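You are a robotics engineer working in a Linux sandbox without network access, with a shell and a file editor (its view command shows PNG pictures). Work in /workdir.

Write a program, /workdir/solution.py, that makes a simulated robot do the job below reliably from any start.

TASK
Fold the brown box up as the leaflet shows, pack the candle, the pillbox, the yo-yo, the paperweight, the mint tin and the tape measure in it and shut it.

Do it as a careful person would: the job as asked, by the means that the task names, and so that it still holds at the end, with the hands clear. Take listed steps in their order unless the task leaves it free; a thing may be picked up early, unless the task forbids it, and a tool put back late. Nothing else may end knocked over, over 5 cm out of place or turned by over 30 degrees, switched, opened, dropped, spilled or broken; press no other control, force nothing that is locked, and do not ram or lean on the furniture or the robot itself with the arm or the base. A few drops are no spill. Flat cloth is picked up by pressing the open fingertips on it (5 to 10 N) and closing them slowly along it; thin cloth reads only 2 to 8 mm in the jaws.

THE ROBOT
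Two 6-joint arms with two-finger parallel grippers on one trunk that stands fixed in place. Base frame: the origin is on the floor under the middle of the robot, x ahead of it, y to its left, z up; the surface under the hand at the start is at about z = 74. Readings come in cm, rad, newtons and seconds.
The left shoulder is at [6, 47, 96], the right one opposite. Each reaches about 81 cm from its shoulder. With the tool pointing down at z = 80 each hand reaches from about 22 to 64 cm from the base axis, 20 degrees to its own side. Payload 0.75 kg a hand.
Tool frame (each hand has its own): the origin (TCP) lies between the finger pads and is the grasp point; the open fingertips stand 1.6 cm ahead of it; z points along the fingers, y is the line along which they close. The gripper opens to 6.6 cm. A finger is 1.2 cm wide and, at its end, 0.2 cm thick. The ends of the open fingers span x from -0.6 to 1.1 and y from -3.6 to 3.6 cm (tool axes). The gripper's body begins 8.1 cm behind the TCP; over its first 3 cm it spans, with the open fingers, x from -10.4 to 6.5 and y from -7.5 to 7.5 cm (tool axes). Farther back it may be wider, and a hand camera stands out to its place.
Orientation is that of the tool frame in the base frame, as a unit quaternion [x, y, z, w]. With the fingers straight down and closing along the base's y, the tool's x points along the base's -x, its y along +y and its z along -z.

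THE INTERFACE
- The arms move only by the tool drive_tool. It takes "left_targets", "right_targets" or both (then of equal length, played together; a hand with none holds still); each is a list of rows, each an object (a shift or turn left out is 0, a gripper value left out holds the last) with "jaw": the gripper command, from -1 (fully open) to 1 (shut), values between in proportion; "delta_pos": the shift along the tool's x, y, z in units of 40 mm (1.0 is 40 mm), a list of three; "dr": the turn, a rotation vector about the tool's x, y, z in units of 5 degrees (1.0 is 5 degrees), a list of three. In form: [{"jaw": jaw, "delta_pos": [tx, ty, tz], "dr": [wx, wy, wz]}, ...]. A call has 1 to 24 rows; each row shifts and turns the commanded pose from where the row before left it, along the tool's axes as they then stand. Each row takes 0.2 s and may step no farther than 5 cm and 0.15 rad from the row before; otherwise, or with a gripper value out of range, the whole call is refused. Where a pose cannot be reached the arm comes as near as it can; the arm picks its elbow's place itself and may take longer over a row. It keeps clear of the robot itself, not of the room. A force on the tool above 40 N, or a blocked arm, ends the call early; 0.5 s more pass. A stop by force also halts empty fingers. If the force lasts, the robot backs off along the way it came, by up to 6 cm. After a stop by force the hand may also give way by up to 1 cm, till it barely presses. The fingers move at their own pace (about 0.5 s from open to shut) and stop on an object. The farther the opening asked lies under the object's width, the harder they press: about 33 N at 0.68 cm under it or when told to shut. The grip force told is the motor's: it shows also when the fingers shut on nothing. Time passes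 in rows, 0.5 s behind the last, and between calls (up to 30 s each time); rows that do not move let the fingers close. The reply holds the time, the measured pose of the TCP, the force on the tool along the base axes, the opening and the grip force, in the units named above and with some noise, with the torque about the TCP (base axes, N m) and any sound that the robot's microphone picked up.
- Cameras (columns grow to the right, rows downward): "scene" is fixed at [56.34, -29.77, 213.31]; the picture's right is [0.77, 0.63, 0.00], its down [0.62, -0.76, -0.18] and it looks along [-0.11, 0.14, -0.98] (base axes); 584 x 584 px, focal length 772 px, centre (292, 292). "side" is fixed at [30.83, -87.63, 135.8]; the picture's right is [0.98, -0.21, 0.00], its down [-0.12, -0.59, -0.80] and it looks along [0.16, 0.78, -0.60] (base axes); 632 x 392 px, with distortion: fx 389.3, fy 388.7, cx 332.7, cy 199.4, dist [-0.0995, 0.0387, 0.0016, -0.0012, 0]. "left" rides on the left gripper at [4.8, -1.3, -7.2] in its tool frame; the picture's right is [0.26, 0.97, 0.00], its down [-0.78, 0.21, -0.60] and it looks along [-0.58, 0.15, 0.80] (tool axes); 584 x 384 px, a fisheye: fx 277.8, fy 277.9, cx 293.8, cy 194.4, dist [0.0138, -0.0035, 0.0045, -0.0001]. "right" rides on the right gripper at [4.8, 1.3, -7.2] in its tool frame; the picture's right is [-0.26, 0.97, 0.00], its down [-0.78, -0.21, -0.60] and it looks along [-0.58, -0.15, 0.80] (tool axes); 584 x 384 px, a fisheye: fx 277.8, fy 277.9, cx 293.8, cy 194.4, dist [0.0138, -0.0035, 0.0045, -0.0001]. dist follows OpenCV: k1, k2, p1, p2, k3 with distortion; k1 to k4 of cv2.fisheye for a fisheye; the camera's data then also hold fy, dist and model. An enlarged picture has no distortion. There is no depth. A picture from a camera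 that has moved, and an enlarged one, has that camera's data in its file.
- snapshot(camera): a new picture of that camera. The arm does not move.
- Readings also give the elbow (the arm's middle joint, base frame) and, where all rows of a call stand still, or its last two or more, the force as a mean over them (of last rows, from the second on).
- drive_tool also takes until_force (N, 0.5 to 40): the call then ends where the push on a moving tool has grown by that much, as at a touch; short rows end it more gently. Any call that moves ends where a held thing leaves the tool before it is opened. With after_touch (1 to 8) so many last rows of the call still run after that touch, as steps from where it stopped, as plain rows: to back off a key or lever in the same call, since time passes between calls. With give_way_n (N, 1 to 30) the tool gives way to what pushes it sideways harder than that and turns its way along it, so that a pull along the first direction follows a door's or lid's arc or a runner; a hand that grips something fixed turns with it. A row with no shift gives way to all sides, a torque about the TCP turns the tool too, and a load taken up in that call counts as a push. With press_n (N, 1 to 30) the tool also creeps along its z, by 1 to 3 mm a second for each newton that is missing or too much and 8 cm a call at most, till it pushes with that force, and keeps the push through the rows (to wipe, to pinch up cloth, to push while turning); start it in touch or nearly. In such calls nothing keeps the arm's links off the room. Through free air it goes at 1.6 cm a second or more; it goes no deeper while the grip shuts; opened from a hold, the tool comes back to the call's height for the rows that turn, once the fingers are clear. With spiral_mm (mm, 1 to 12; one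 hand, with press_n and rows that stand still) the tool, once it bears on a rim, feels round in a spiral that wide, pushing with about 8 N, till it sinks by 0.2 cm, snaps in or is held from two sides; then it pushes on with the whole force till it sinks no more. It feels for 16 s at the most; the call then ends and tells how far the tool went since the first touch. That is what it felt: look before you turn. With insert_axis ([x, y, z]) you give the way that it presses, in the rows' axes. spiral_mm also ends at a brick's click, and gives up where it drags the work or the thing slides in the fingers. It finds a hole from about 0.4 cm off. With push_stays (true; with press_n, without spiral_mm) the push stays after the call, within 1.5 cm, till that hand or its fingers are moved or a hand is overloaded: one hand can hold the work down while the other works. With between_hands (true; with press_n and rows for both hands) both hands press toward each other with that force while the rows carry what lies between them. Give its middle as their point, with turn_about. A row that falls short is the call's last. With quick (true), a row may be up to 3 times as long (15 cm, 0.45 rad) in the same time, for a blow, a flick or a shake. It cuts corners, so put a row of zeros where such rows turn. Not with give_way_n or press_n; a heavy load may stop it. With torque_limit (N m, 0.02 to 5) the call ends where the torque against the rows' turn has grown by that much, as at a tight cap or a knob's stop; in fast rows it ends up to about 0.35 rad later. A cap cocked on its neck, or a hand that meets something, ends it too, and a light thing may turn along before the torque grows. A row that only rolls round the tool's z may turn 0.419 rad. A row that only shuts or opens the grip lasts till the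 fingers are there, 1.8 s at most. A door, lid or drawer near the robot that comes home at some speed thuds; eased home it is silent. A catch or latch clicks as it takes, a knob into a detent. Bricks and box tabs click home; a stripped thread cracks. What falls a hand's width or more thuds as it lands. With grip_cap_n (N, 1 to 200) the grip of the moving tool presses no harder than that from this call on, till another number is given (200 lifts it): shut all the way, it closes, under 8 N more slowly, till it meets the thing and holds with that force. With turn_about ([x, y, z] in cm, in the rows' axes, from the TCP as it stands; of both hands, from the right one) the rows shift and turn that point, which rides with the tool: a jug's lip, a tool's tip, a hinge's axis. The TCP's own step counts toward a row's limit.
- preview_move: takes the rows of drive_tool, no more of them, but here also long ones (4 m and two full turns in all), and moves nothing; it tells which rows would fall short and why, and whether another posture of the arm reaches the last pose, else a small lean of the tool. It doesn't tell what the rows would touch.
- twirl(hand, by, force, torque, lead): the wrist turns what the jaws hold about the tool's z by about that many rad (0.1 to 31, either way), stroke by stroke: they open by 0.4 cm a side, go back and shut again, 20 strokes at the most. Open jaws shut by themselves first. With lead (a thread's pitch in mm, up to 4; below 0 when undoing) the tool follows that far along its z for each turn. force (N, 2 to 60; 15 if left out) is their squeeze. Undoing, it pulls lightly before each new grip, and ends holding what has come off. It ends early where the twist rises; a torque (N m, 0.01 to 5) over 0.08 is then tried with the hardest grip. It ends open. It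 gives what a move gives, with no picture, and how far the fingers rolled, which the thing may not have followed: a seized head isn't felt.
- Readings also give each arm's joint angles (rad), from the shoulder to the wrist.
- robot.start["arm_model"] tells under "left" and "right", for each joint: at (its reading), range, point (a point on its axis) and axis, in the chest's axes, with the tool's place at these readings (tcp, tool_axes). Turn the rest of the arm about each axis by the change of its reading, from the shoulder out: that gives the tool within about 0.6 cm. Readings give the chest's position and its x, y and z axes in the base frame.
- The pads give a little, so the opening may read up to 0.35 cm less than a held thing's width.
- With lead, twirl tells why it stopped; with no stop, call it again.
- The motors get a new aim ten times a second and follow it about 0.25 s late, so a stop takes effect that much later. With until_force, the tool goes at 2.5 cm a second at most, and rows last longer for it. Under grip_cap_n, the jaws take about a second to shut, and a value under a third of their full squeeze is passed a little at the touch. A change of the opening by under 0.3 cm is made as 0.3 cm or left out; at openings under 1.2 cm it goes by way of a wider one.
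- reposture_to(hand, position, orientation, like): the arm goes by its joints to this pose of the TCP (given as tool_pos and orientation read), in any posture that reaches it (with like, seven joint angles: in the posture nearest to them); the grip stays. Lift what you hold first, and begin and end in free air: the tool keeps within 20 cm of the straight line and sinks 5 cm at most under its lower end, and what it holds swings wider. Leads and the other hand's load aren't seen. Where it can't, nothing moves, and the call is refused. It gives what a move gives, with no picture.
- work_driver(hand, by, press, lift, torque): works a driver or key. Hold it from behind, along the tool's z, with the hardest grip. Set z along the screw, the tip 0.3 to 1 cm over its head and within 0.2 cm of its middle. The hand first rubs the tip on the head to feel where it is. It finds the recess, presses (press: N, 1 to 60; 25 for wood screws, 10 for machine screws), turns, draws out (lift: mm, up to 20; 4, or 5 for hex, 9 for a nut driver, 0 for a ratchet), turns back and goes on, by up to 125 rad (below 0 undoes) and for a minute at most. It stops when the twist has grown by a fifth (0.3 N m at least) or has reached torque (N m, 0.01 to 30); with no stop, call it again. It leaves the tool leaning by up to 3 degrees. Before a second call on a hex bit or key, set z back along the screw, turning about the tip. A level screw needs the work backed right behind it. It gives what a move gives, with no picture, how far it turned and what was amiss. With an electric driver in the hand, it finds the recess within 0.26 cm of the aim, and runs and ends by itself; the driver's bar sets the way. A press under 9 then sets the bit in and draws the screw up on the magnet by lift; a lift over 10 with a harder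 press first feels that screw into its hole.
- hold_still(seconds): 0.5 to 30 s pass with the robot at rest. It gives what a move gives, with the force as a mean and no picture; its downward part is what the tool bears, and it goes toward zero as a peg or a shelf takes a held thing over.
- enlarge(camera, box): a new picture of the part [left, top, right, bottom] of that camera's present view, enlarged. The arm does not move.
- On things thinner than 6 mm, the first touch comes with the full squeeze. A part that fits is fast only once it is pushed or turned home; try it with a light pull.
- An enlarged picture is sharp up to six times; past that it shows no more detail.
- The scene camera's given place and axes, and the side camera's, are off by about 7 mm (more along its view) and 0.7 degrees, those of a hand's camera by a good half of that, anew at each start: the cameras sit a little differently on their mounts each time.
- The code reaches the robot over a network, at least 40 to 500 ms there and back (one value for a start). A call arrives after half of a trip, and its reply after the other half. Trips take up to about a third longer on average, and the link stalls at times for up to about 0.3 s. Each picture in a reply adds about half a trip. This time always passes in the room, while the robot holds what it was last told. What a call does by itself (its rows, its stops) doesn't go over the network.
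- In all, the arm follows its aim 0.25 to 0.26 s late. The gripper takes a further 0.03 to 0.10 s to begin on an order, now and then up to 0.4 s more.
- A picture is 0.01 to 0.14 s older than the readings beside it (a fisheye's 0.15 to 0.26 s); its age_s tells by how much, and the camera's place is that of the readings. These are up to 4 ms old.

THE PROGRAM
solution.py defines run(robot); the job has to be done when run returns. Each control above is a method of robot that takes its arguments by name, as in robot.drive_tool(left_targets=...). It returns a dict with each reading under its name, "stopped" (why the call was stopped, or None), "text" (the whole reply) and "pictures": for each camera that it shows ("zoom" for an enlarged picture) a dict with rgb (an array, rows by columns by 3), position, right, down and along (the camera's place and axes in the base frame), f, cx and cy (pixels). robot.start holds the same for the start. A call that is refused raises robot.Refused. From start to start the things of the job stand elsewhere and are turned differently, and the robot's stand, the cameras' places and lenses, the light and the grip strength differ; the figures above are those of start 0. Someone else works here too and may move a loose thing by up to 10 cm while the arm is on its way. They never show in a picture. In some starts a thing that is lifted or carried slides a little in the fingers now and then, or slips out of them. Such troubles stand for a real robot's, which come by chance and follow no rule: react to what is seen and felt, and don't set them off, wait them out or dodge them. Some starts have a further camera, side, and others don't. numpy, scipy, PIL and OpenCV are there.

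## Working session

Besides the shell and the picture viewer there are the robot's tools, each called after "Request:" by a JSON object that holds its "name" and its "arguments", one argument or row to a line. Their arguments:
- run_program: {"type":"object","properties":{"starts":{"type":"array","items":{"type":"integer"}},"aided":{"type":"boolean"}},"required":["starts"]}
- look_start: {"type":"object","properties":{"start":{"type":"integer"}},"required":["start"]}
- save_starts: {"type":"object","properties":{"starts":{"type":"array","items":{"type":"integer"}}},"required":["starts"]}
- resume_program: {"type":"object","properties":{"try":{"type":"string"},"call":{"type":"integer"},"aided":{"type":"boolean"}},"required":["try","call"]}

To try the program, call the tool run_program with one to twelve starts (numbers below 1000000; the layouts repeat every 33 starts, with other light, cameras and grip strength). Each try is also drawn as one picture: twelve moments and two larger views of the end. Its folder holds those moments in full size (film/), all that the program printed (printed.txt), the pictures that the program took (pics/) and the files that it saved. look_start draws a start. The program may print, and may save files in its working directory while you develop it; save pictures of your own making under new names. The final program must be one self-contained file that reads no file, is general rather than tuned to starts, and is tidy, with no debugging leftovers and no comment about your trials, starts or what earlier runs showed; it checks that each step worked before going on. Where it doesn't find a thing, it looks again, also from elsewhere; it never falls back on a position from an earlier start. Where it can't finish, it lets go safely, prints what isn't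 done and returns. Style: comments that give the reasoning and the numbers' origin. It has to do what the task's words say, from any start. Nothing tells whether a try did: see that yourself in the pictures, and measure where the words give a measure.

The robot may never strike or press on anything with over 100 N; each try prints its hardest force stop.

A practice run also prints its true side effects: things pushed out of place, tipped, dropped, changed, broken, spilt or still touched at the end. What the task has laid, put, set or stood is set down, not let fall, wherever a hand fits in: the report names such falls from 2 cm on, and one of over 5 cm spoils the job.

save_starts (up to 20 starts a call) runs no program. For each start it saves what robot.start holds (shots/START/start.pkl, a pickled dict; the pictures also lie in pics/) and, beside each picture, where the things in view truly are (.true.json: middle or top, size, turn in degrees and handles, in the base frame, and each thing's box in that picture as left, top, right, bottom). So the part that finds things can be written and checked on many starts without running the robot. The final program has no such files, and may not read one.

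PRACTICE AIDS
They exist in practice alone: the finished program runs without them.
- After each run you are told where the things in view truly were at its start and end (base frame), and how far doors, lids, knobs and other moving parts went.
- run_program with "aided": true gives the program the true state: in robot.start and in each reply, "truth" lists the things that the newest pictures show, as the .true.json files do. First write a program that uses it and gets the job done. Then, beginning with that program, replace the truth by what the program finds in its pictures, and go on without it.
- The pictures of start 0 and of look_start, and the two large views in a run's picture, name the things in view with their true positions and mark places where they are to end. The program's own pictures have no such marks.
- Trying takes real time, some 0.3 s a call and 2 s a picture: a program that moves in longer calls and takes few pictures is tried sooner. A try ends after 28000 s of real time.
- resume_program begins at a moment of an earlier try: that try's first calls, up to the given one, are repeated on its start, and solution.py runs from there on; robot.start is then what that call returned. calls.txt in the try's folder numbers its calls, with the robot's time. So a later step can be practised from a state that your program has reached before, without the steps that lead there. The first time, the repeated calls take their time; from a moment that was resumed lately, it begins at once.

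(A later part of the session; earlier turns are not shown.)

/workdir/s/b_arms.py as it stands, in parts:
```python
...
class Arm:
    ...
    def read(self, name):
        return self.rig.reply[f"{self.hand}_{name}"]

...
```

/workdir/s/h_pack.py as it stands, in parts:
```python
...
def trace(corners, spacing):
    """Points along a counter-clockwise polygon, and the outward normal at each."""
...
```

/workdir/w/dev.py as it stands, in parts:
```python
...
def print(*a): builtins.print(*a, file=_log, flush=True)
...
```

View /workdir/w/o.png

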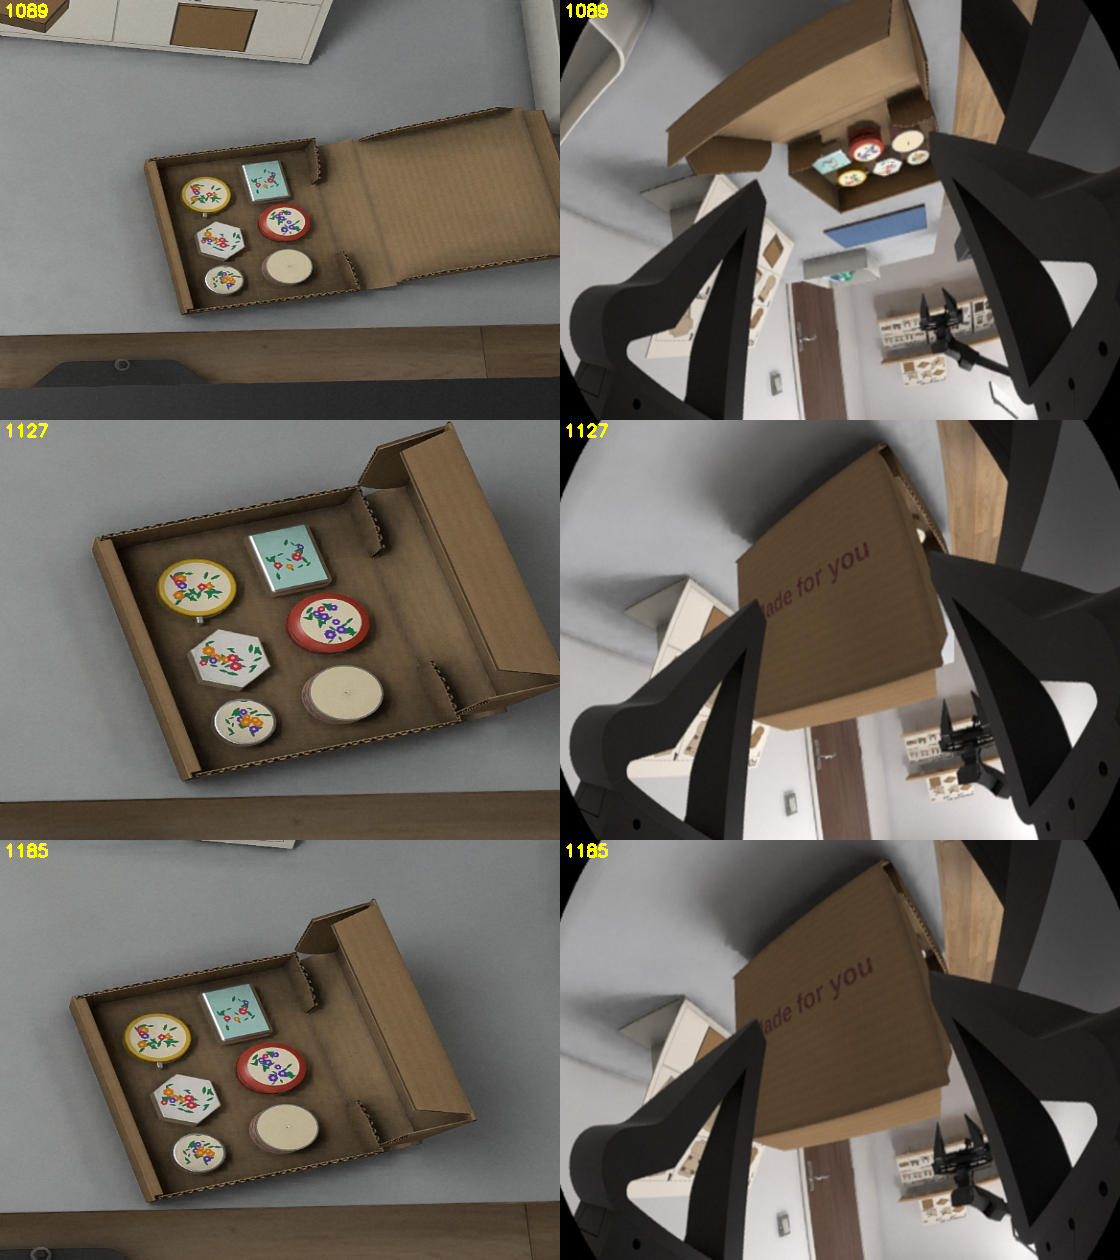

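```bash
cd /workdir; awk '($1>=1158 && $1<=1182) || ($1>=1214 && $1<=1240) || ($1>=1296 && $1<=1320)' runs/119_start185/trace.txt | grep " l " | cut -c1-150; for r in runs/119_* runs/111_* runs/104_* runs/102_*; do echo "$r: $(sed -n '/shutting the lid/,$p' $r/out.txt | grep -v carry | tr '\n' '|' | sed 's/  */ /g' | cut -c1-200)"; done
```

```text
1159 1981 l 2  [0.   8.35 5.1 ] e [-0.05 -0.16 -0.08] F [-1. -1.  2.] p0 w3.0/2.95 f0.0 way [ 1  1  0  1 -1 -1] t [ 0.2 -0.   0. ]
1160 1982 l 3  [ 0.   15.35 10.1 ] e [0.23 0.02 0.04] F [ 7. -7. -7.] p0 w3.0/2.95 f0.1 way [-1 -1  1 -1  1 -1] t [ 0.2 -0.   0. ]
1161 1986 l 13 Q [-4.   12.29 13.44] e [-0.07  0.07  0.21] F [-9. 14. -1.] p0 w6.0/5.95 f0.1 way [ 1  1 -1 -1  1 -1] t [ 0.1 -0.   0. ]
1162 1987 l 3  [-4.    6.29 12.44] e [0.85 0.77 0.68] F [-13.  27.   6.] p0 w6.0/5.78 f0.0 way [ 1  1 -1 -1  1  1] t [ 0.1 -0.   0. ]
1163 1988 l 1  [-4.    6.29 12.44] e [0.88 0.36 0.64] F [-12.  29.   9.] p0 w6.0/5.74 f0.1 way [ 1  1 -1 -1  1  1] t [-0.5 -0.7 -0.5]
1164 1988 l 1  [-4.    6.29 12.44] e [0.86 0.36 0.65] F [ 7. -5.  8.] p0 w6.0/5.76 f0.0 way [ 1 -1  1 -1 -1  1] t [-0.7 -0.7 -0.7]
1165 1990 l 6  [-4.    7.71  9.25] e [ 0.86 -0.56  2.97] F [ 3.  2. 19.] p0 w6.0/5.81 f0.0 way [-1 -1  1  1 -1 -1] t [-0.7 -0.7 -0.7]
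1166 1991 l 2  [-4.    6.74  9.27] e [ 0.27 -0.07  0.18] F [-12.  27.   8.] p0 w4.1/3.82 f0.1 way [ 1  1 -1  1 -1 -1] t [-0.7 -0.7 -0.7]
1167 1994 l 12  [-4.    5.75  8.61] e [-0.84 -0.45 -0.65] F [  8. -10.  -6.] p0 w2.7/2.69 f0.0 way [-1 -1  1  1 -1 -1] t [-0.7 -0.7 -0.7]
1168 1995 l 1  [-4.    5.75  8.61] e [-0.65 -0.18 -0.38] F [ 0. -2. -8.] p0 w2.7/2.69 f0.1 way [-1 -1 -1 -1  1  0] t [-0.1 -0.3 -0.2]
1169 1996 l 1  [-4.    5.75  8.61] e [-0.41 -0.04 -0.2 ] F [-3. -1. -9.] p0 w2.7/2.69 f0.1 way [-1 -1 -1 -1  1  1] t [ 0.4 -0.1  0.1]
1170 1999 l 12  [-4.    6.23  5.78] e [ 0.35 -0.06  0.37] F [-0. -1.  5.] p0 w2.7/2.69 f0.0 way [-1  1  1  1  1 -1] t [ 0.4 -0.1  0.1]
1171 2003 l 20  [-4.    6.8   5.75] e [ 0.92  0.57 -0.14] F [-9. 18.  0.] p0 w3.0/2.93 f0.0 way [ 1  1 -1 -1  1  1] t [ 0.4 -0.1  0.1]
1172 2005 l 7  [-4.    8.17  5.54] e [0.88 0.29 0.1 ] F [ 11. -15.  -4.] p0 w5.5/5.52 f0.1 way [-1 -1  1  1 -1 -1] t [ 0.4 -0.1  0.1]
1173 2007 l 5  [-4.    8.23  3.67] e [0.98 0.1  0.93] F [-2.  6. 11.] p0 w5.5/5.52 f0.2 way [-1  1  1  1 -1 -1] t [ 0.4 -0.1  0.1]
1175 2020 l 7  [-4.    8.24  7.3 ] e [ 0.66  0.39 -0.09] F [ 1. -1. -8.] p0 w5.5/5.52 f0.0 way [-1 -1 -1 -1  1  1] t [ 0.4 -0.1  0.1]
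1178 2046 l 20 Q [-2.31 25.33 17.75] e [0.13 0.05 0.15] F [ 9. -8. -1.] p0 w6.6/6.6 f0.0 way [-1 -1  1  1 -1 -1] t [ 0.2 -0.   0.1]
1179 2049 l 12 Q [-5.95 36.17 18.  ] e [0.12 0.01 0.23] F [ 9. -3. -1.] p0 w6.6/6.6 f0.0 way [-1 -1  1  1 -1 -1] t [ 0.2 -0.   0.1]
1216 2131 l 2  [0.   8.35 5.1 ] e [ 0.03  0.06 -0.07] F [-7.  8.  4.] p0 w3.0/3.0 f0.4 way [ 1  1  0  1 -1 -1] t [ 0.1 -0.   0. ]
1217 2132 l 3  [ 0.   15.35 10.1 ] e [ 0.2 -0.   0. ] F [ 8. -8. -7.] p0 w3.0/3.0 f0.0 way [-1 -1  1 -1  1 -1] t [ 0.1 -0.   0. ]
1218 2135 l 13 Q [-4.   12.29 13.44] e [0.03 0.03 0.19] F [-8. 13. -2.] p0 w6.0/6.0 f0.2 way [ 1  1 -1 -1  1 -1] t [ 0.1 -0.   0. ]
1219 2137 l 3  [-4.    6.29 12.44] e [0.63 0.82 0.38] F [-13.  26.   4.] p0 w6.0/5.83 f0.1 way [ 1  1 -1 -1  1  1] t [ 0.1 -0.   0. ]
1220 2137 l 1  [-4.    6.29 12.44] e [0.61 0.37 0.33] F [-14.  30.   6.] p0 w6.0/5.78 f0.1 way [ 1  1 -1 -1  1  1] t [-0.4 -0.7 -0.3]
1221 2138 l 1  [-4.    6.29 12.44] e [0.57 0.38 0.28] F [  9. -10.   6.] p0 w6.0/5.83 f0.1 way [ 1 -1  1 -1 -1  1] t [-0.7 -0.7 -0.6]
1222 2140 l 6  [-4.    7.71  9.25] e [0.21 0.35 0.09] F [ 6. -4.  5.] p0 w6.0/5.78 f0.1 way [-1 -1  1  1 -1 -1] t [-0.7 -0.7 -0.6]
1223 2142 l 6  [-4.    6.59  9.04] e [-0.15  0.09 -0.12] F [ 5. -5.  3.] p0 w3.9/3.72 f0.0 way [-1 -1  1  1 -1 -1] t [-0.7 -0.7 -0.6]
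1224 2145 l 12  [-4.    5.75  8.61] e [-0.68 -0.51 -0.52] F [  7. -10.  -6.] p0 w2.7/2.71 f0.1 way [-1 -1  1  1 -1 -1] t [-0.7 -0.7 -0.6]
1225 2146 l 1  [-4.    5.75  8.61] e [-0.58 -0.19 -0.29] F [  6. -12.  -8.] p0 w2.7/2.71 f0.1 way [-1 -1  1 -1  1 -1] t [-0.2 -0.3 -0.1]
1226 2147 l 1  [-4.    5.75  8.61] e [-0.42 -0.02 -0.16] F [-2. -0. -7.] p0 w2.7/2.69 f0.1 way [-1 -1 -1 -1  1  1] t [ 0.3 -0.1  0.1]
1227 2150 l 12  [-4.    6.23  5.78] e [ 0.22 -0.01  0.27] F [ 0. -2.  5.] p0 w2.7/2.74 f0.0 way [-1  1  1  1  1 -1] t [ 0.3 -0.1  0.1]
1228 2155 l 20  [-4.    6.8   5.75] e [ 0.8   0.57 -0.14] F [-8. 16.  0.] p0 w3.0/2.98 f0.1 way [ 1  1 -1 -1  1  1] t [ 0.3 -0.1  0.1]
1229 2157 l 7  [-4.    8.17  5.54] e [0.8  0.33 0.17] F [ 10. -16.  -5.] p0 w5.5/5.45 f0.0 way [-1 -1  1  1 -1 -1] t [ 0.3 -0.1  0.1]
1230 2158 l 5  [-4.    8.23  3.67] e [1.02 0.16 1.1 ] F [-5. 12. 13.] p0 w5.5/5.45 f0.1 way [-1  1  1  1 -1 -1] t [ 0.3 -0.1  0.1]
1232 2171 l 7  [-4.    8.24  7.3 ] e [ 0.64  0.35 -0.13] F [ 1. -1. -7.] p0 w5.5/5.45 f0.1 way [-1 -1 -1 -1  1  1] t [ 0.3 -0.1  0.1]
1235 2197 l 20 Q [-2.81 26.1  17.82] e [0.06 0.09 0.15] F [ 9. -7. -0.] p0 w6.6/6.58 f0.0 way [-1 -1  1  1 -1 -1] t [ 0.1 -0.   0. ]
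1236 2200 l 10 Q [-5.98 35.12 18.  ] e [ 0.06 -0.05  0.2 ] F [ 8. -4. -0.] p0 w6.6/6.58 f0.0 way [-1 -1  1  1 -1 -1] t [ 0.1 -0.   0. ]
1297 2359 l 2  [-0.    8.35  5.1 ] e [-0.07 -0.09 -0.1 ] F [ 1. -2.  3.] p0 w3.0/3.0 f0.0 way [ 1  1  0  1 -1 -1] t [-0.  -0.1  0. ]
1298 2360 l 3  [ 0.   15.35 10.1 ] e [ 0.12 -0.1   0.11] F [ 6. -8. -7.] p0 w3.0/3.0 f0.0 way [-1 -1  1 -1  1  1] t [-0.  -0.1  0. ]
1299 2364 l 15 Q [-0.   12.29 13.44] e [-0.02  0.01  0.23] F [-9. 14. -0.] p0 w6.0/6.0 f0.1 way [ 1  1 -1 -1  1 -1] t [-0. -0.  0.]
1300 2365 l 3  [-0.    6.29 12.44] e [1.12 0.5  0.8 ] F [-12.  24.   6.] p0 w6.0/5.86 f0.0 way [ 1  1 -1 -1  1  1] t [-0. -0.  0.]
1301 2366 l 1  [-0.    6.29 12.44] e [1.25 0.22 1.33] F [ 4.  2. 20.] p0 w6.0/5.81 f0.0 way [ 1  1  1 -1 -1  1] t [-0.7 -0.6 -0.6]
1302 2367 l 1  [-0.    6.29 12.44] e [1.27 0.11 1.39] F [-10.  24.  14.] p0 w6.0/5.78 f0.0 way [ 1  1 -1 -1  1  1] t [-0.7 -0.7 -0.7]
1303 2369 l 6  [-0.    7.71  9.25] e [ 0.96 -0.4   2.11] F [ 7. -4. 14.] p0 w6.0/5.86 f0.1 way [-1 -1  1  0 -1 -1] t [-0.7 -0.7 -0.7]
1304 2370 l 4  [0.   6.64 9.11] e [ 0.56 -0.3   1.2 ] F [ 6. -4.  9.] p0 w3.9/3.82 f0.1 way [-1 -1  1  1 -1 -1] t [-0.7 -0.7 -0.7]
1305 2373 l 12  [-0.    5.75  8.61] e [-0.5  -0.29 -0.79] F [ 10. -11.  -6.] p0 w2.7/2.83 f0.0 way [-1 -1  1  1 -1 -1] t [-0.7 -0.7 -0.7]
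1306 2374 l 1  [-0.    5.75  8.61] e [-0.55  0.02 -0.49] F [  4.  -6. -10.] p0 w2.7/2.83 f0.1 way [-1 -1  1 -1  1  1] t [-0.3 -0.4 -0.1]
1307 2375 l 1  [-0.    5.75  8.61] e [-0.21 -0.16 -0.03] F [ 4. -5. -7.] p0 w2.7/2.78 f0.0 way [-1 -1 -1 -1  1  1] t [ 0.1 -0.3  0.3]
1308 2378 l 12  [-0.    6.23  5.78] e [ 0.18 -0.23  0.47] F [ 0. -2.  4.] p0 w2.7/2.83 f0.2 way [-1  1  1  1  1 -1] t [ 0.1 -0.3  0.3]
1309 2383 l 20  [-0.    6.8   5.75] e [0.47 0.23 0.07] F [-10.  17.   0.] p0 w3.0/3.07 f0.1 way [ 1  1 -1 -1  1  1] t [ 0.1 -0.3  0.3]
1310 2384 l 7  [-0.    8.17  5.54] e [ 0.63 -0.2   0.87] F [ 12. -16.  -1.] p0 w5.5/5.42 f0.0 way [-1 -1  1  1 -1 -1] t [ 0.1 -0.3  0.3]
1311 2386 l 5  [-0.    8.23  3.67] e [ 1.07 -0.65  2.4 ] F [-2.  8. 18.] p0 w5.5/5.42 f0.2 way [-1  1  1  1 -1 -1] t [ 0.1 -0.3  0.3]
1313 2399 l 7  [0.   8.24 7.3 ] e [ 0.79  0.47 -0.5 ] F [  3.  -1. -11.] p0 w5.5/5.4 f0.1 way [-1 -1 -1 -1  1  1] t [ 0.1 -0.3  0.3]
1316 2425 l 20 Q [ 0.92 25.15 17.96] e [ 0.1  -0.09  0.28] F [ 9. -7. -1.] p0 w6.6/6.55 f0.0 way [-1 -1  1  1 -1 -1] t [ 0.  -0.1  0.2]
1317 2428 l 11 Q [-2.37 35.38 18.  ] e [-0.1  -0.08  0.25] F [ 8. -4.  0.] p0 w6.6/6.55 f0.1 way [-1 -1  1  1 -1 -1] t [ 0.  -0.1  0.2]
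runs/119_start174: STEP 1109 shutting the lid| way l (1, -4) 0.8| look 1148 t2085 [ 39. -10.9] 8 B88|
runs/119_start175: STEP 957 shutting the lid| way l (1, -4) 1.4| look 992 t2065 [ 37.1 -11.2] 4 B87 K62 fbe104 fw82 nbe82 nw82|
runs/119_start177: STEP 1106 shutting the lid| look 1120 t1923 [ 36.3 -11.9] 0 nbe94| way l (1, -4) 1.6| look 1157 t2029 [ 36.1 -12.2] 0 B88|
runs/119_start178: STEP 1004 shutting the lid| STOP 1015 row 18 (right hand): the force on the tool passed its limit|Stopped (the force on the tool passed its limit at 45 N); looking again.| look 1032 t2047 [ 37.1 -11. 
runs/119_start179: STEP 1389 shutting the lid| look 1426 t2851 [ 36.9 -10.8] 4 B88|
runs/119_start180: Giving up: rolling the inner wall into its slots does not take. Not done: rolling the inner wall into its slots, folding the far wing, folding the near wing, folding the tuck, squaring the back ears, 
runs/119_start181: STEP 1341 shutting the lid| look 1379 t2806 [ 36.9 -10.6] 4 B88|
runs/119_start182: STEP 1112 shutting the lid| way l (1, -4) 0.9| look 1149 t1990 [ 38.8 -11.4] 7 B88|
runs/119_start185: STEP 1089 shutting the lid| way l (1, -4) 0.9| look 1127 t1910 [ 38.8 -11. ] 13 B54 L42 K64 fw96 nw86| look 1142 t1948 [ 38.1 -11.9] 5 K60 fbe83 nbe82| way l (1, -4) 0.7| look 1185 t2053 [ 38. -11.7] 
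runs/119_start186: STEP 1169 shutting the lid| way l (1, -4) 0.1| look 1207 t2201 [ 39.8 -11.4] 13 B88|
runs/119_start187: STEP 1050 shutting the lid| look 1087 t2252 [ 37. -10.9] 4 B87 fbe100 fw80 nbe82 nw78|
runs/119_start188: STEP 1272 shutting the lid| way l (1, -4) 1.2| look 1309 t2638 [ 37. -12.2] 5 B88|
runs/111_start161: STEP 898 shutting the lid| look 910 t1816 [ 36. -12.1] 0 fbe90| way l (1, -4) 1.6| look 946 t1928 [ 35.9 -12.2] 0 B87 K92 fw82 nbe104 nw94|
runs/111_start162: STEP 1074 shutting the lid| look 1110 t1938 [ 36.2 -10. ] 9 B88|
runs/111_start163: STEP 1022 shutting the lid| look 1033 t1804 [40.9 -9. ] 3 fbe73| way l (1, -4) 1.8| look 1069 t1909 [40.9 -8.9] 3 B88|
runs/111_start164: Giving up: the box is not to be seen. Not done: folding the near wing, folding the tuck, squaring the back ears, raising the back wall, packing the candle, the pillbox, the yo-yo, the paperweight, the
runs/111_start165: STEP 991 shutting the lid| way l (1, -4) 0.6| look 1028 t1858 [ 38.8 -12. ] 4 B88|
runs/111_start166: STEP 1262 shutting the lid| way l (1, -4) 0.9| look 1298 t2323 [ 38.6 -11.1] 8 B87 K100 fbe104 fw84 nbe96 nw78|
runs/111_start167: STEP 1347 shutting the lid| look 1362 t2299 [39.4 -9.7] 3 fbe92| way l (1, -4) 2.1| look 1399 t2401 [39.1 -9.6] 5 B88|
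runs/111_start169: STEP 980 shutting the lid| look 995 t1851 [ 38.2 -11.2] 4 fw90| way l (1, -4) 1.3| look 1032 t1960 [ 38.2 -11.4] 5 B88|
runs/111_start170: STEP 999 shutting the lid| way l (1, -4) 1.1| look 1037 t1997 [ 38.8 -11.2] 7 B88|
runs/111_start171: STEP 994 shutting the lid| look 1032 t1878 [ 37. -10.1] 9 B88|
runs/111_start172: STEP 1266 shutting the lid| look 1277 t2262 [40.9 -9. ] 4 fbe88| way l (1, -4) 1.8| look 1314 t2367 [40.6 -9.1] 4 B88|
runs/111_start173: STEP 985 shutting the lid| way l (1, -4) 0.4| look 1022 t1886 [ 38.8 -12.2] 4 B87 fbe98 fw94 nbe104 nw80|
runs/104_start152: STEP 1579 shutting the lid| way l (1, -4) 0.9| look 1615 t3282 [ 38.5 -10.6] 8 B87 K92 fbe104 fw82 nbe100 nw80|
runs/104_start153: STEP 1131 shutting the lid| way l (1, -4) 0.2| look 1168 t2054 [ 39.8 -11. ] 12 B88|
runs/104_start154: STEP 1200 shutting the lid| way l (1, -4) 1.4| look 1239 t2223 [ 37. -11.1] 4 B88|
runs/104_start155: STEP 1131 shutting the lid| way l (1, -4) 1.2| look 1167 t2038 [ 36.9 -12.1] 4 B87 K62 fbe104 fw80 nbe102|
runs/104_start156: STEP 999 shutting the lid| look 1010 t2041 [41. -9.1] 4 fbe74 nbe94| way l (1, -4) 1.7| look 1048 t2157 [40.9 -9.2] 4 B88|
runs/104_start157: STEP 1019 shutting the lid| way l (1, -4) 1.1| look 1054 t2069 [ 38.7 -11.1] 7 B88|
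runs/104_start158: STEP 1168 shutting the lid| look 1180 t2176 [40.9 -9.2] 4 fbe96| way l (1, -4) 1.7| look 1218 t2284 [40.8 -9.5] 3 B88|
runs/104_start159: STEP 1037 shutting the lid| way l (1, -4) 0.9| look 1074 t2002 [ 38.8 -11.2] 8 B88|
runs/104_start160: STEP 1049 shutting the lid| way l (1, -4) 1.3| look 1085 t1911 [ 37.1 -11.1] 6 B87 fbe76 fw80 nbe80 nw80|
runs/104_start176: STEP 878 shutting the lid| look 890 t1541 [ 35.9 -12.1] 0 | way l (1, -4) 1.6| look 927 t1645 [ 35.9 -12.2] 0 B88|
runs/104_start183: STEP 1063 shutting the lid| look 1077 t2058 [ 40.2 -10.8] 5 fbe92| way l (1, -4) 0.6| look 1116 t2173 [ 40. -10.6] 5 B87 fbe78 fw80 nbe78 nw80|
runs/104_start184: STEP 1208 shutting the lid| look 1220 t2050 [40.9 -9.1] 3 | way l (1, -4) 1.8| look 1257 t2151 [40.8 -9.2] 3 B88 fbe104 fw80 nbe100 nw94|
runs/102_start131: STEP 1073 shutting the lid| way l (1, -4) 0.9| look 1109 t2134 [ 38.8 -11.3] 7 B92 L86 K68 fbe84 fw84 nbe84 nw78|
runs/102_start133: STEP 955 shutting the lid| way l (1, -4) 1.2| look 992 t1751 [ 37.2 -11. ] 4 B88|
runs/102_start137: STEP 998 shutting the lid| way l (1, -4) 1.4| look 1035 t1839 [ 37. -10.9] 5 B87 fbe82 fw82 nbe86 nw96|
runs/102_start138: STEP 984 shutting the lid| way l (1, -4) 1.2| look 1020 t1859 [ 37.1 -11.2] 5 B88|
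runs/102_start139: STEP 1024 shutting the lid| way l (1, -4) 1.3| look 1061 t2055 [ 37.1 -11.5] 6 B87 K92 fbe104 nbe82 nw78|
runs/102_start141: STEP 1121 shutting the lid| look 1159 t2435 [ 37. -10.] 8 B87 K64 fbe82 fw82 nbe102 nw76|
runs/102_start143: Giving up: folding the far wing does not take. Not done: folding the far wing, folding the near wing, folding the tuck, squaring the back ears, raising the back wall, packing the candle, the pillbox, 
runs/102_start144: STEP 1045 shutting the lid| look 1057 t1814 [ 36.3 -12. ] -4 | way l (1, -4) 1.5| look 1093 t1916 [ 36.3 -12.3] -3 B88|
runs/102_start146: STEP 1023 shutting the lid| way l (1, -4) 0.9| look 1058 t2230 [ 38.6 -11.6] 7 B87 K82 fbe104 nbe100 nw94|
runs/102_start147: STEP 1118 shutting the lid| look 1129 t1924 [40.9 -9.1] 3 | way l (1, -4) 1.8| look 1165 t2026 [40.9 -9. ] 4 B88|
runs/102_start150: STEP 1000 shutting the lid| way l (1, -4) 0.3| look 1037 t1800 [ 39.9 -11.4] 9 B87 K98 fbe104 fw84 nbe96 nw80|
runs/102_start151: Giving up: rolling the inner wall into its slots does not take. Not done: rolling the inner wall into its slots, folding the far wing, folding the near wing, folding the tuck, squaring the back ears, 
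```

```bash
cd /workdir; cat s/b_arms.py
```

```text
# -------------------------------------------------------------------------------------------------- motion

class Snag(Exception):
    """A move ended early; the step backs off, looks and tries again."""


class Unfinished(Exception):
    """A step cannot be done."""


class Rig:
    """The robot, its newest readings and its two arms."""

    def __init__(self, robot):
        self.robot, self.reply, self.clicks = robot, robot.start, 0
        self.right, self.left = Arm(self, "right"), Arm(self, "left")
        self.arms = (self.right, self.left)

    def call(self, control, **arguments):
        self.reply = {**self.reply, **getattr(self.robot, control)(**arguments)}      # pictures come without readings
        for line in re.findall(r"heard:.*", self.reply["text"]):
            self.clicks += line.count("click")
        return self.reply

    def picture(self, camera, room, part=None):
        if part is None:
            picture = self.call("snapshot", camera=camera)["pictures"][camera]
        else:
            picture = self.call("enlarge", camera=camera, box=[int(k) for k in part])["pictures"]["zoom"]
        return Camera(picture, self.bodies(), room)

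    def bodies(self):
        return np.concatenate([arm.body() for arm in self.arms])


class Arm:
    """Moves a hand to true poses: it allows for the joints' zero errors, their friction and the wanted push."""

    def __init__(self, rig, hand):
        self.rig, self.hand = rig, hand
        self.zero = np.zeros(6)         # true joint angles less their readings
        self.mount = np.zeros(6)        # error of the hand camera's given place and axes
        self.way = np.zeros(6)          # side of its dead band that each joint stands on, -1 to 1
        self.trim = np.zeros(3)         # shift of the aim that the last goal turned out to need
        self.push = np.zeros(3)         # force to exert, base axes
        self.opening, self.cap, self.cap_sent = WIDE, 200, 200
        self.sent = self.command()      # the commanded pose, from which rows count
        self.goal, self.aimed = self.pose(), self.joints()
        self.in_step = True             # whether `sent` is known to be what the robot holds
        self.loaded = False             # whether it carries a thing

    def read(self, name):
        return self.rig.reply[f"{self.hand}_{name}"]

    def reading(self):
        return Pose(vec(*self.read("tool_pos")), Rotation.from_quat(self.read("orientation")).as_matrix())

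    def joints(self):
        return vec(*self.read("joint angles"))[[0, 1, 3, 4, 5, 6]]      # the third reading is no real joint

    def pose(self):
        """The true pose; the tool reading adds the digits that the rounded joint readings lack."""
        q = self.joints()
        return forward(self.hand, q + self.zero).shifted(self.reading().p - forward(self.hand, q).p)

    def command(self):
        """The commanded pose, as the readings betray it: the hand hangs below it, 0.13 cm less for each newton."""
        here = self.reading()
        q = inverse(self.hand, here.p, here.R)
        return forward(self.hand, q - sag_of(self.hand, q)).shifted(-0.13 * self.read("ft_force")[2] * UP)

    def body(self):
        return body_of(self.hand, self.joints() + self.zero, self.read("width"))

    def is_up(self):
        return self.pose().tips[2] > TABLE + 8

    def sweep(self, pose):
        """Balls that cover the arm on its way to `pose`."""
        return np.concatenate([body_of(self.hand, q) for q in np.linspace(self.joints(), self.solve(pose), 5)])

    def solve(self, pose):
        q = inverse(self.hand, pose.p, pose.R)
        if np.isnan(q).any():
            raise Snag(f"a pose is out of the {self.hand} arm's reach")
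        return q

    def aim(self, pose):
        """The pose to command so that the hand comes to `pose` and pushes as asked."""
        q = self.solve(pose.shifted(self.trim))
        self.way = np.clip(self.way + (q - self.aimed) / 0.0012, -1, 1)
        p, _, points, axes = linkage(self.hand, q)
        give = SOFTNESS * (np.cross(axes, p - points) @ self.push) / 100
        # While pressing, the shoulder's dead band must stay taken up toward the push, or the push is lost.
        self.way[1] = np.clip(self.way[1] + give[1] / 0.003, -1, 1)
        sag = sag_of(self.hand, q)
        friction = (DEAD_BAND + DEAD_BAND_PER_SAG * abs(sag)) * self.way
        self.goal, self.aimed = pose.opened(None), q
        return forward(self.hand, np.clip(q - self.zero - sag + friction + give, *(JOINT_RANGE + (0.01, -0.01)).T))

    def stations_to(self, pose, last, quick):
        """The commanded poses, a row apart, that lead from the command `last` to `pose`."""
        aim = self.aim(pose)
        if pose.opening is not None:
            self.opening = pose.opening
        shift, twist = aim.p - last.p, rotation_vector(last.R.T @ aim.R)
        count = int(max(np.linalg.norm(shift) / 4.8, np.linalg.norm(twist) / 0.148) / (3 if quick else 1)) + 1
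        return [Pose(last.p + shift * k, last.R @ spin(twist * k), self.opening)
                for k in np.arange(1, count + 1) / count]

    def follow(self, poses, quick=False):
        """Pass through the poses, about one to a row."""
        poses = list(poses)
        for pose in poses:
            self.solve(pose.shifted(self.trim))
        while poses:
            stations, owners = [], []
            while poses and len(stations) < 20:
                more = self.stations_to(poses[0], stations[-1] if stations else self.sent, quick)
                stations += more
                owners += [poses.pop(0)] * len(more)
            for first in range(0, len(stations), 24):
                row = self.send(stations[first:first + 24], quick)
                if row is not None:
                    poses = owners[first + row:] + poses
                    self.aimed = self.joints() + self.zero
                    break

    def send(self, stations, quick):
        """Drive through the stations. Returns the one to go on from if a harmless stop broke the call off."""
        rows = [{"jaw": float(np.clip(1 - 2 * b.opening / WIDE, -1, 1)), "delta_pos": list((b.p - a.p) @ a.R / 4),
                 "dr": list(np.degrees(rotation_vector(a.R.T @ b.R)) / 5)}
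                for a, b in zip([self.sent] + stations, stations)]
        options = {"quick": True} if quick else {}
        if self.cap != self.cap_sent:
            options["grip_cap_n"] = self.cap_sent = self.cap
        reply = self.rig.call("drive_tool", **{f"{self.hand}_targets": rows}, **options)
        short = re.search(r"out of reach.*", reply["text"])       # a row that falls short is the call's last
        trouble = reply["stopped"] or (short and short[0])
        where = re.search(r"row (\d+)", trouble or "")
        row = min(int(where[1]) if where else len(rows), len(rows)) - 1
        self.sent = stations[row]
        if not trouble:
            return None
        self.opening = self.sent.opening
        if not reply["stopped"]:
            self.in_step = False
            raise Snag(f"the {self.hand} hand fell short")
        # Any stop sets the command of both hands to where they stand, and so ends their pushes.
        for arm in self.rig.arms:
            arm.sent = arm.command()
        if "left the tool" in trouble and not self.loaded:
            # A flap that slides out of a pinch is part of folding it.
            for arm in self.rig.arms:
                if arm is not self and arm.push.any():
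                    arm.stay()
            return row
        for arm in self.rig.arms:
            arm.stand()
        raise Snag(re.split(r"[;(]", trouble.split(": ", 1)[-1])[0].strip())

    def stand(self):
        """Take the present pose as the goal."""
        self.goal, self.aimed = self.pose(), self.joints() + self.zero
        self.push, self.trim = np.zeros(3), np.zeros(3)

    def straight(self, *stops, step=3.0, start=None):
        """Poses on straight lines through the stops."""
        poses, last = [], start or self.goal
        for stop in stops:
            shift, twist = stop.p - last.p, rotation_vector(last.R.T @ stop.R)
            count = int(max(np.linalg.norm(shift) / step, np.linalg.norm(twist) / min(0.11, step / 20))) + 1
            poses += [Pose(last.p + shift * k, last.R @ spin(twist * k), stop.opening)
                      for k in np.arange(1, count + 1) / count]
            last = stop
        return poses

    def line(self, *stops, step=3.0):
        self.follow(self.straight(*stops, step=step))

    def travel(self, pose, height=9.0):
        """Go up till the fingertips are `height` over the table, across by the joints, and down to `pose`."""
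        def lifted(k):
            return eased(self.hand, k.shifted(UP * max(0.0, TABLE + height - k.tips[2])), spare=-0.25)

        start, end = lifted(self.goal), lifted(pose)
        self.trim = self.trim / 2
        a, b = self.solve(start), self.solve(end)
        count = int(max(abs(b - a)[:3].sum() / 0.1, abs(b - a)[3:].max() / 0.3)) + 1
        across = [forward(self.hand, a + (b - a) * k / count).opened(pose.opening) for k in range(1, count + 1)]
        # Quick rows cut corners unless a still row stands in each; the last lets the arm come to rest.
        rise = self.straight(start) + [start] if np.linalg.norm(start.p - self.goal.p) > 0.3 else []
        drop = [end] + self.straight(pose, start=end) if np.linalg.norm(end.p - pose.p) > 0.3 else []
        self.follow(rise + across + drop + [pose], quick=True)

    def stay(self, rows=1):
        self.follow([self.goal] * rows)

    def settle(self, within=0.1, tries=3):
        """Close the gap that friction leaves between goal and pose."""
        for _ in range(tries):
            gap = self.goal.p - self.pose().p
            if np.linalg.norm(gap) <= within:
                return
            self.trim = np.clip(self.trim + 0.8 * gap, -0.7, 0.7)       # a larger gap is a contact, not friction
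            self.stay()

    def bear(self, reading):
        """Press down till the force reads so much; about 10 N of that is the shoulder's friction."""
        self.push = -UP * max(reading - 14, 4)
        self.stay(2)
        for _ in range(4):
            if self.pose().p[2] < self.goal.p[2] - 0.9:
                raise Snag("the fingertips found nothing to press on")
            missing = reading - self.read("ft_force")[2]
            if missing < 2.5:
                return
            self.push = self.push - UP * min(missing, 13) * 0.9
            self.stay(2)

    def ease_off(self):
        """Press less where the force nears the 40 N at which the robot stops."""
        excess = np.linalg.norm(self.read("ft_force")) - 29
        self.push = self.push * np.clip(1 - excess / max(np.linalg.norm(self.push), 1), 0.6, 1)

    def unload(self, rise=0.0):
        """End the push before the hand moves on, or it would drag the card along."""
        if self.push.any() or rise:
            self.push = np.zeros(3)
            self.follow([self.goal.shifted(rise * UP)] * 2)

    def grip(self, opening, cap=200):
        self.opening, self.cap = opening, cap
        self.stay(2)
        return self.read("width")

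    def back_off(self):
        """Let go and draw the fingers out along their own length, from wherever a move ended."""
        self.stand()
        here, self.cap = self.pose(), 200
        if here.tips[2] < TABLE + 14:
            # Opening a rolled hand jabs its lower fingertip downward, where it can stick in the card.
            up = here.shifted((0.3 + abs(here.R[2, 1])) * UP)
            up, out = up.opened(min(self.read("width") + 1.5, WIDE)), up.shifted(-3 * here.R[:, 2])
            out, clear = (eased(self.hand, out.shifted(k * UP)) for k in (0, 7))
            for stops in ([up.opened(None)] * 2, [up] * 2, [out], [clear]):
                with contextlib.suppress(Snag):     # each part of the way out is worth trying
                    self.line(*stops)
        self.regain_step()

    def regain_step(self):
        """A row that fell short leaves the command unknown; a move by the joints sets it to the reading."""
        if not self.in_step:
            here = self.reading()
            with contextlib.suppress(self.rig.robot.Refused):       # as it is close to the other hand
                self.rig.call("reposture_to", hand=self.hand, position=list(here.p + UP),
                              orientation=list(Rotation.from_matrix(here.R).as_quat()), like=self.read("joint angles"))
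                self.in_step = True
            self.sent = self.command()
            self.stand()
```

```bash
cd /workdir; cat > w/t51.py <<'E'
import sys,re,glob
for r in sorted(sum((glob.glob(f'/workdir/runs/{k}_start*') for k in sys.argv[1:]),[])):
    try: L=open(r+'/trace.txt').read().split('\n')
    except: continue
    for i,l in enumerate(L):
        if re.search(r' l \d+  \[ ?-?\d\. +6\.29 12\.44\]',l) and not re.search(r'6\.29 12\.44',L[i-1]):
            e=lambda l: re.search(r'e (\[.*?\])',l)[1]+re.search(r' w\S+',l)[0]
            nxt=next(k for k in L[i:] if '6.29 12.44' not in k)
            prev=next(k for k in L[i::-1] if ' r ' in k)
            print(r[-12:],l.split()[0],l.split('[')[1][:4],e(l),'|',e(nxt),'| r',e(prev))
E
python w/t51.py 119 111 104; grep -h "^cal" runs/119_start185/out.txt
```

```text
104_start152 1596 -4.  [-0.07  0.2  -0.22] w6.0/5.96 | [-0.06  0.    0.1 ] w6.0/5.96 | r [ 0.09 -0.14 -0.  ] w6.0/6.02
104_start153 1148 -4.  [ 0.02  0.21 -0.33] w6.0/6.0 | [-0.01 -0.11  0.21] w6.0/6.0 | r [ 0.03 -0.08 -0.02] w6.0/6.05
104_start154 1219 -4.  [ 0.13 -0.16 -0.3 ] w6.0/6.01 | [-0.03 -0.05  0.25] w6.0/6.01 | r [ 0.   -0.06 -0.06] w6.0/5.78
104_start155 1149 -4.  [ 0.09  0.09 -0.03] w6.0/6.0 | [ 0.   -0.13  0.05] w6.0/6.01 | r [ 0.05  0.03 -0.01] w6.0/5.94
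104_start156 1029 -4.  [-0.17  0.06 -0.24] w6.0/6.0 | [ 0.08 -0.1   0.18] w6.0/6.0 | r [ 0.12 -0.2   0.  ] w6.0/6.06
104_start157 1035 -4.  [-0.08 -0.02 -0.47] w6.0/5.99 | [-0.09 -0.2   0.05] w6.0/6.01 | r [ 0.07 -0.04 -0.03] w6.0/6.03
104_start158 1198 -4.  [ 0.11  0.13 -0.2 ] w6.0/6.01 | [-0.15 -0.2   0.15] w6.0/6.01 | r [ 0.03 -0.06 -0.  ] w6.0/5.94
104_start159 1054 -4.  [ 0.09 -0.1  -0.05] w6.0/6.01 | [-0.17  0.12  0.18] w6.0/6.01 | r [0.05 0.08 0.09] w6.0/6.05
104_start160 1066 -4.  [-0.06  0.17 -0.31] w6.0/6.01 | [ 0.14 -0.14  0.14] w6.0/6.01 | r [ 0.09 -0.19 -0.03] w6.0/6.01
104_start176 907 -4.  [ 0.13 -0.06 -0.27] w6.0/5.98 | [ 0.04 -0.1   0.34] w6.0/6.0 | r [ 0.06 -0.03  0.05] w6.0/6.05
104_start183 1096 -4.  [-0.02 -0.02 -0.43] w6.0/5.98 | [-0.04 -0.14  0.29] w6.0/5.98 | r [-0.   -0.21 -0.04] w6.0/5.98
104_start184 1238 -4.  [-0.24 -0.08 -0.31] w6.0/5.95 | [-0.02 -0.05  0.31] w6.0/5.95 | r [ 0.16 -0.1  -0.  ] w6.0/6.05
111_start161 926 -4.  [ 0.15 -0.05 -0.21] w6.0/6.01 | [ 0.01 -0.08  0.16] w6.0/6.01 | r [0.05 0.06 0.01] w6.0/5.99
111_start162 1091 -0.  [-0.2  -0.   -0.11] w6.0/6.01 | [-0.14 -0.04  0.06] w6.0/6.01 | r [ 0.1  -0.07  0.  ] w6.0/6.08
111_start163 1050 -4.  [ 0.11  0.11 -0.19] w6.0/5.99 | [-0.04 -0.05  0.07] w6.0/5.99 | r [ 0.1  -0.    0.01] w6.0/5.96
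111_start165 1008 -4.  [-0.47  0.18 -0.1 ] w6.0/6.01 | [ 0.11 -0.05  0.31] w6.0/6.01 | r [ 0.06 -0.11 -0.04] w6.0/6.03
111_start166 1280 -4.  [-0.06  0.05  0.04] w6.0/6.0 | [-0.07 -0.12  0.26] w6.0/6.0 | r [ 0.07 -0.21 -0.03] w6.0/6.0
111_start167 1380 -4.  [ 0.01  0.08 -0.14] w6.0/5.99 | [ 0.06 -0.11  0.07] w6.0/6.02 | r [ 0.16 -0.11 -0.05] w6.0/6.05
111_start169 1012 -4.  [ 0.1  -0.13 -0.03] w6.0/6.01 | [0.01 0.01 0.24] w6.0/6.01 | r [ 0.03 -0.15  0.02] w6.0/6.03
111_start170 1018 -4.  [ 0.02  0.07 -0.19] w6.0/5.98 | [ 0.12 -0.14  0.17] w6.0/6.01 | r [ 0.02 -0.06  0.07] w6.0/5.76
111_start171 1014 -0.  [ 0.05  0.07 -0.06] w6.0/6.01 | [ 0.16 -0.16  0.2 ] w6.0/6.01 | r [ 0.   -0.13  0.04] w6.0/5.94
111_start172 1295 -4.  [-0.06  0.19 -0.07] w6.0/6.0 | [-0.07 -0.1   0.29] w6.0/6.02 | r [ 0.1  -0.17 -0.01] w6.0/6.01
111_start173 1002 -4.  [-0.1   0.11 -0.42] w6.0/5.99 | [0.03 0.14 0.27] w6.0/5.99 | r [0.07 0.07 0.04] w6.0/6.07
119_start174 1128 -4.  [-0.19 -0.14 -0.23] w6.0/6.01 | [-0.   -0.05  0.39] w6.0/6.01 | r [ 0.1  -0.16 -0.04] w6.0/6.05
119_start175 974 -4.  [-0.04  0.07 -0.06] w6.0/5.98 | [-0.11 -0.02 -0.02] w6.0/6.02 | r [-0.01 -0.02 -0.05] w6.0/6.05
119_start177 1138 -4.  [-0.16  0.07 -0.11] w6.0/6.0 | [ 0.13 -0.05  0.11] w6.0/6.02 | r [ 0.02 -0.04  0.02] w6.0/6.1
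119_start178 1050 -4.  [-0.05  0.08 -0.11] w6.0/5.98 | [-0.07 -0.07  0.08] w6.0/5.98 | r [0.07 0.07 0.05] w6.0/6.02
119_start179 1406 -0.  [ 0.06  0.14 -0.37] w6.0/5.98 | [-0.02 -0.17  0.09] w6.0/5.98 | r [ 0.13 -0.12 -0.1 ] w6.0/6.02
119_start181 1359 -0.  [-0.12  0.02 -0.49] w6.0/5.95 | [ 0.15 -0.13  0.27] w6.0/5.98 | r [ 0.15 -0.13 -0.07] w6.0/6.02
119_start182 1129 -4.  [-0.35 -0.   -0.24] w6.0/6.02 | [ 0.03 -0.16  0.28] w6.0/6.02 | r [ 0.13 -0.1   0.11] w6.0/5.79
119_start185 1107 -4.  [0.37 0.73 0.37] w6.0/5.83 | [-0.03  0.21  0.02] w6.0/5.81 | r [ 0.08 -0.17 -0.09] w6.0/6.0
119_start185 1162 -4.  [0.85 0.77 0.68] w6.0/5.78 | [ 0.86 -0.56  2.97] w6.0/5.81 | r [-0.07 -0.07 -0.13] w6.0/6.02
119_start185 1219 -4.  [0.63 0.82 0.38] w6.0/5.83 | [0.21 0.35 0.09] w6.0/5.78 | r [ 0.01 -0.06 -0.06] w6.0/6.07
119_start185 1261  0.  [1.23 0.73 0.6 ] w6.0/5.81 | [1.21 0.76 0.02] w6.0/5.74 | r [-0.05 -0.14 -0.14] w6.0/6.02
119_start185 1300 -0.  [1.12 0.5  0.8 ] w6.0/5.86 | [ 0.96 -0.4   2.11] w6.0/5.86 | r [-0.11 -0.13 -0.18] w6.0/5.98
119_start185 1342 -4.  [0.67 0.41 0.8 ] w6.0/5.76 | [ 0.45 -0.63  2.59] w6.0/5.83 | r [-0.12 -0.05 -0.23] w6.0/6.02
119_start185 1399 -4.  [1.1  0.78 0.7 ] w6.0/5.83 | [ 1.16 -0.59  2.99] w6.0/5.83 | r [ 0.03 -0.11 -0.15] w6.0/6.0
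119_start186 1187 -4.  [-0.13  0.23 -0.17] w6.0/5.95 | [ 0.16 -0.05  0.13] w6.0/5.97 | r [-0.06  0.1  -0.05] w6.0/5.95
119_start187 1068 -0.  [-0.31 -0.02 -0.35] w6.0/5.99 | [ 0.06 -0.01  0.11] w6.0/6.02 | r [ 0.03  0.01 -0.04] w6.0/5.94
119_start188 1290 -4.  [-0.1   0.17 -0.13] w6.0/5.98 | [ 0.02 -0.24  0.26] w6.0/5.98 | r [-0.   -0.06 -0.04] w6.0/6.02
cal right 7 [-0.21 -0.32  1.36  0.44 -3.81 -0.36] [ 0.22 -0.09 -0.32] t 47.7
cal left 14 [ 0.67 -0.35  0.32 -0.87 -3.51 -1.65] [0.14 0.51 0.43] t 88.4
```

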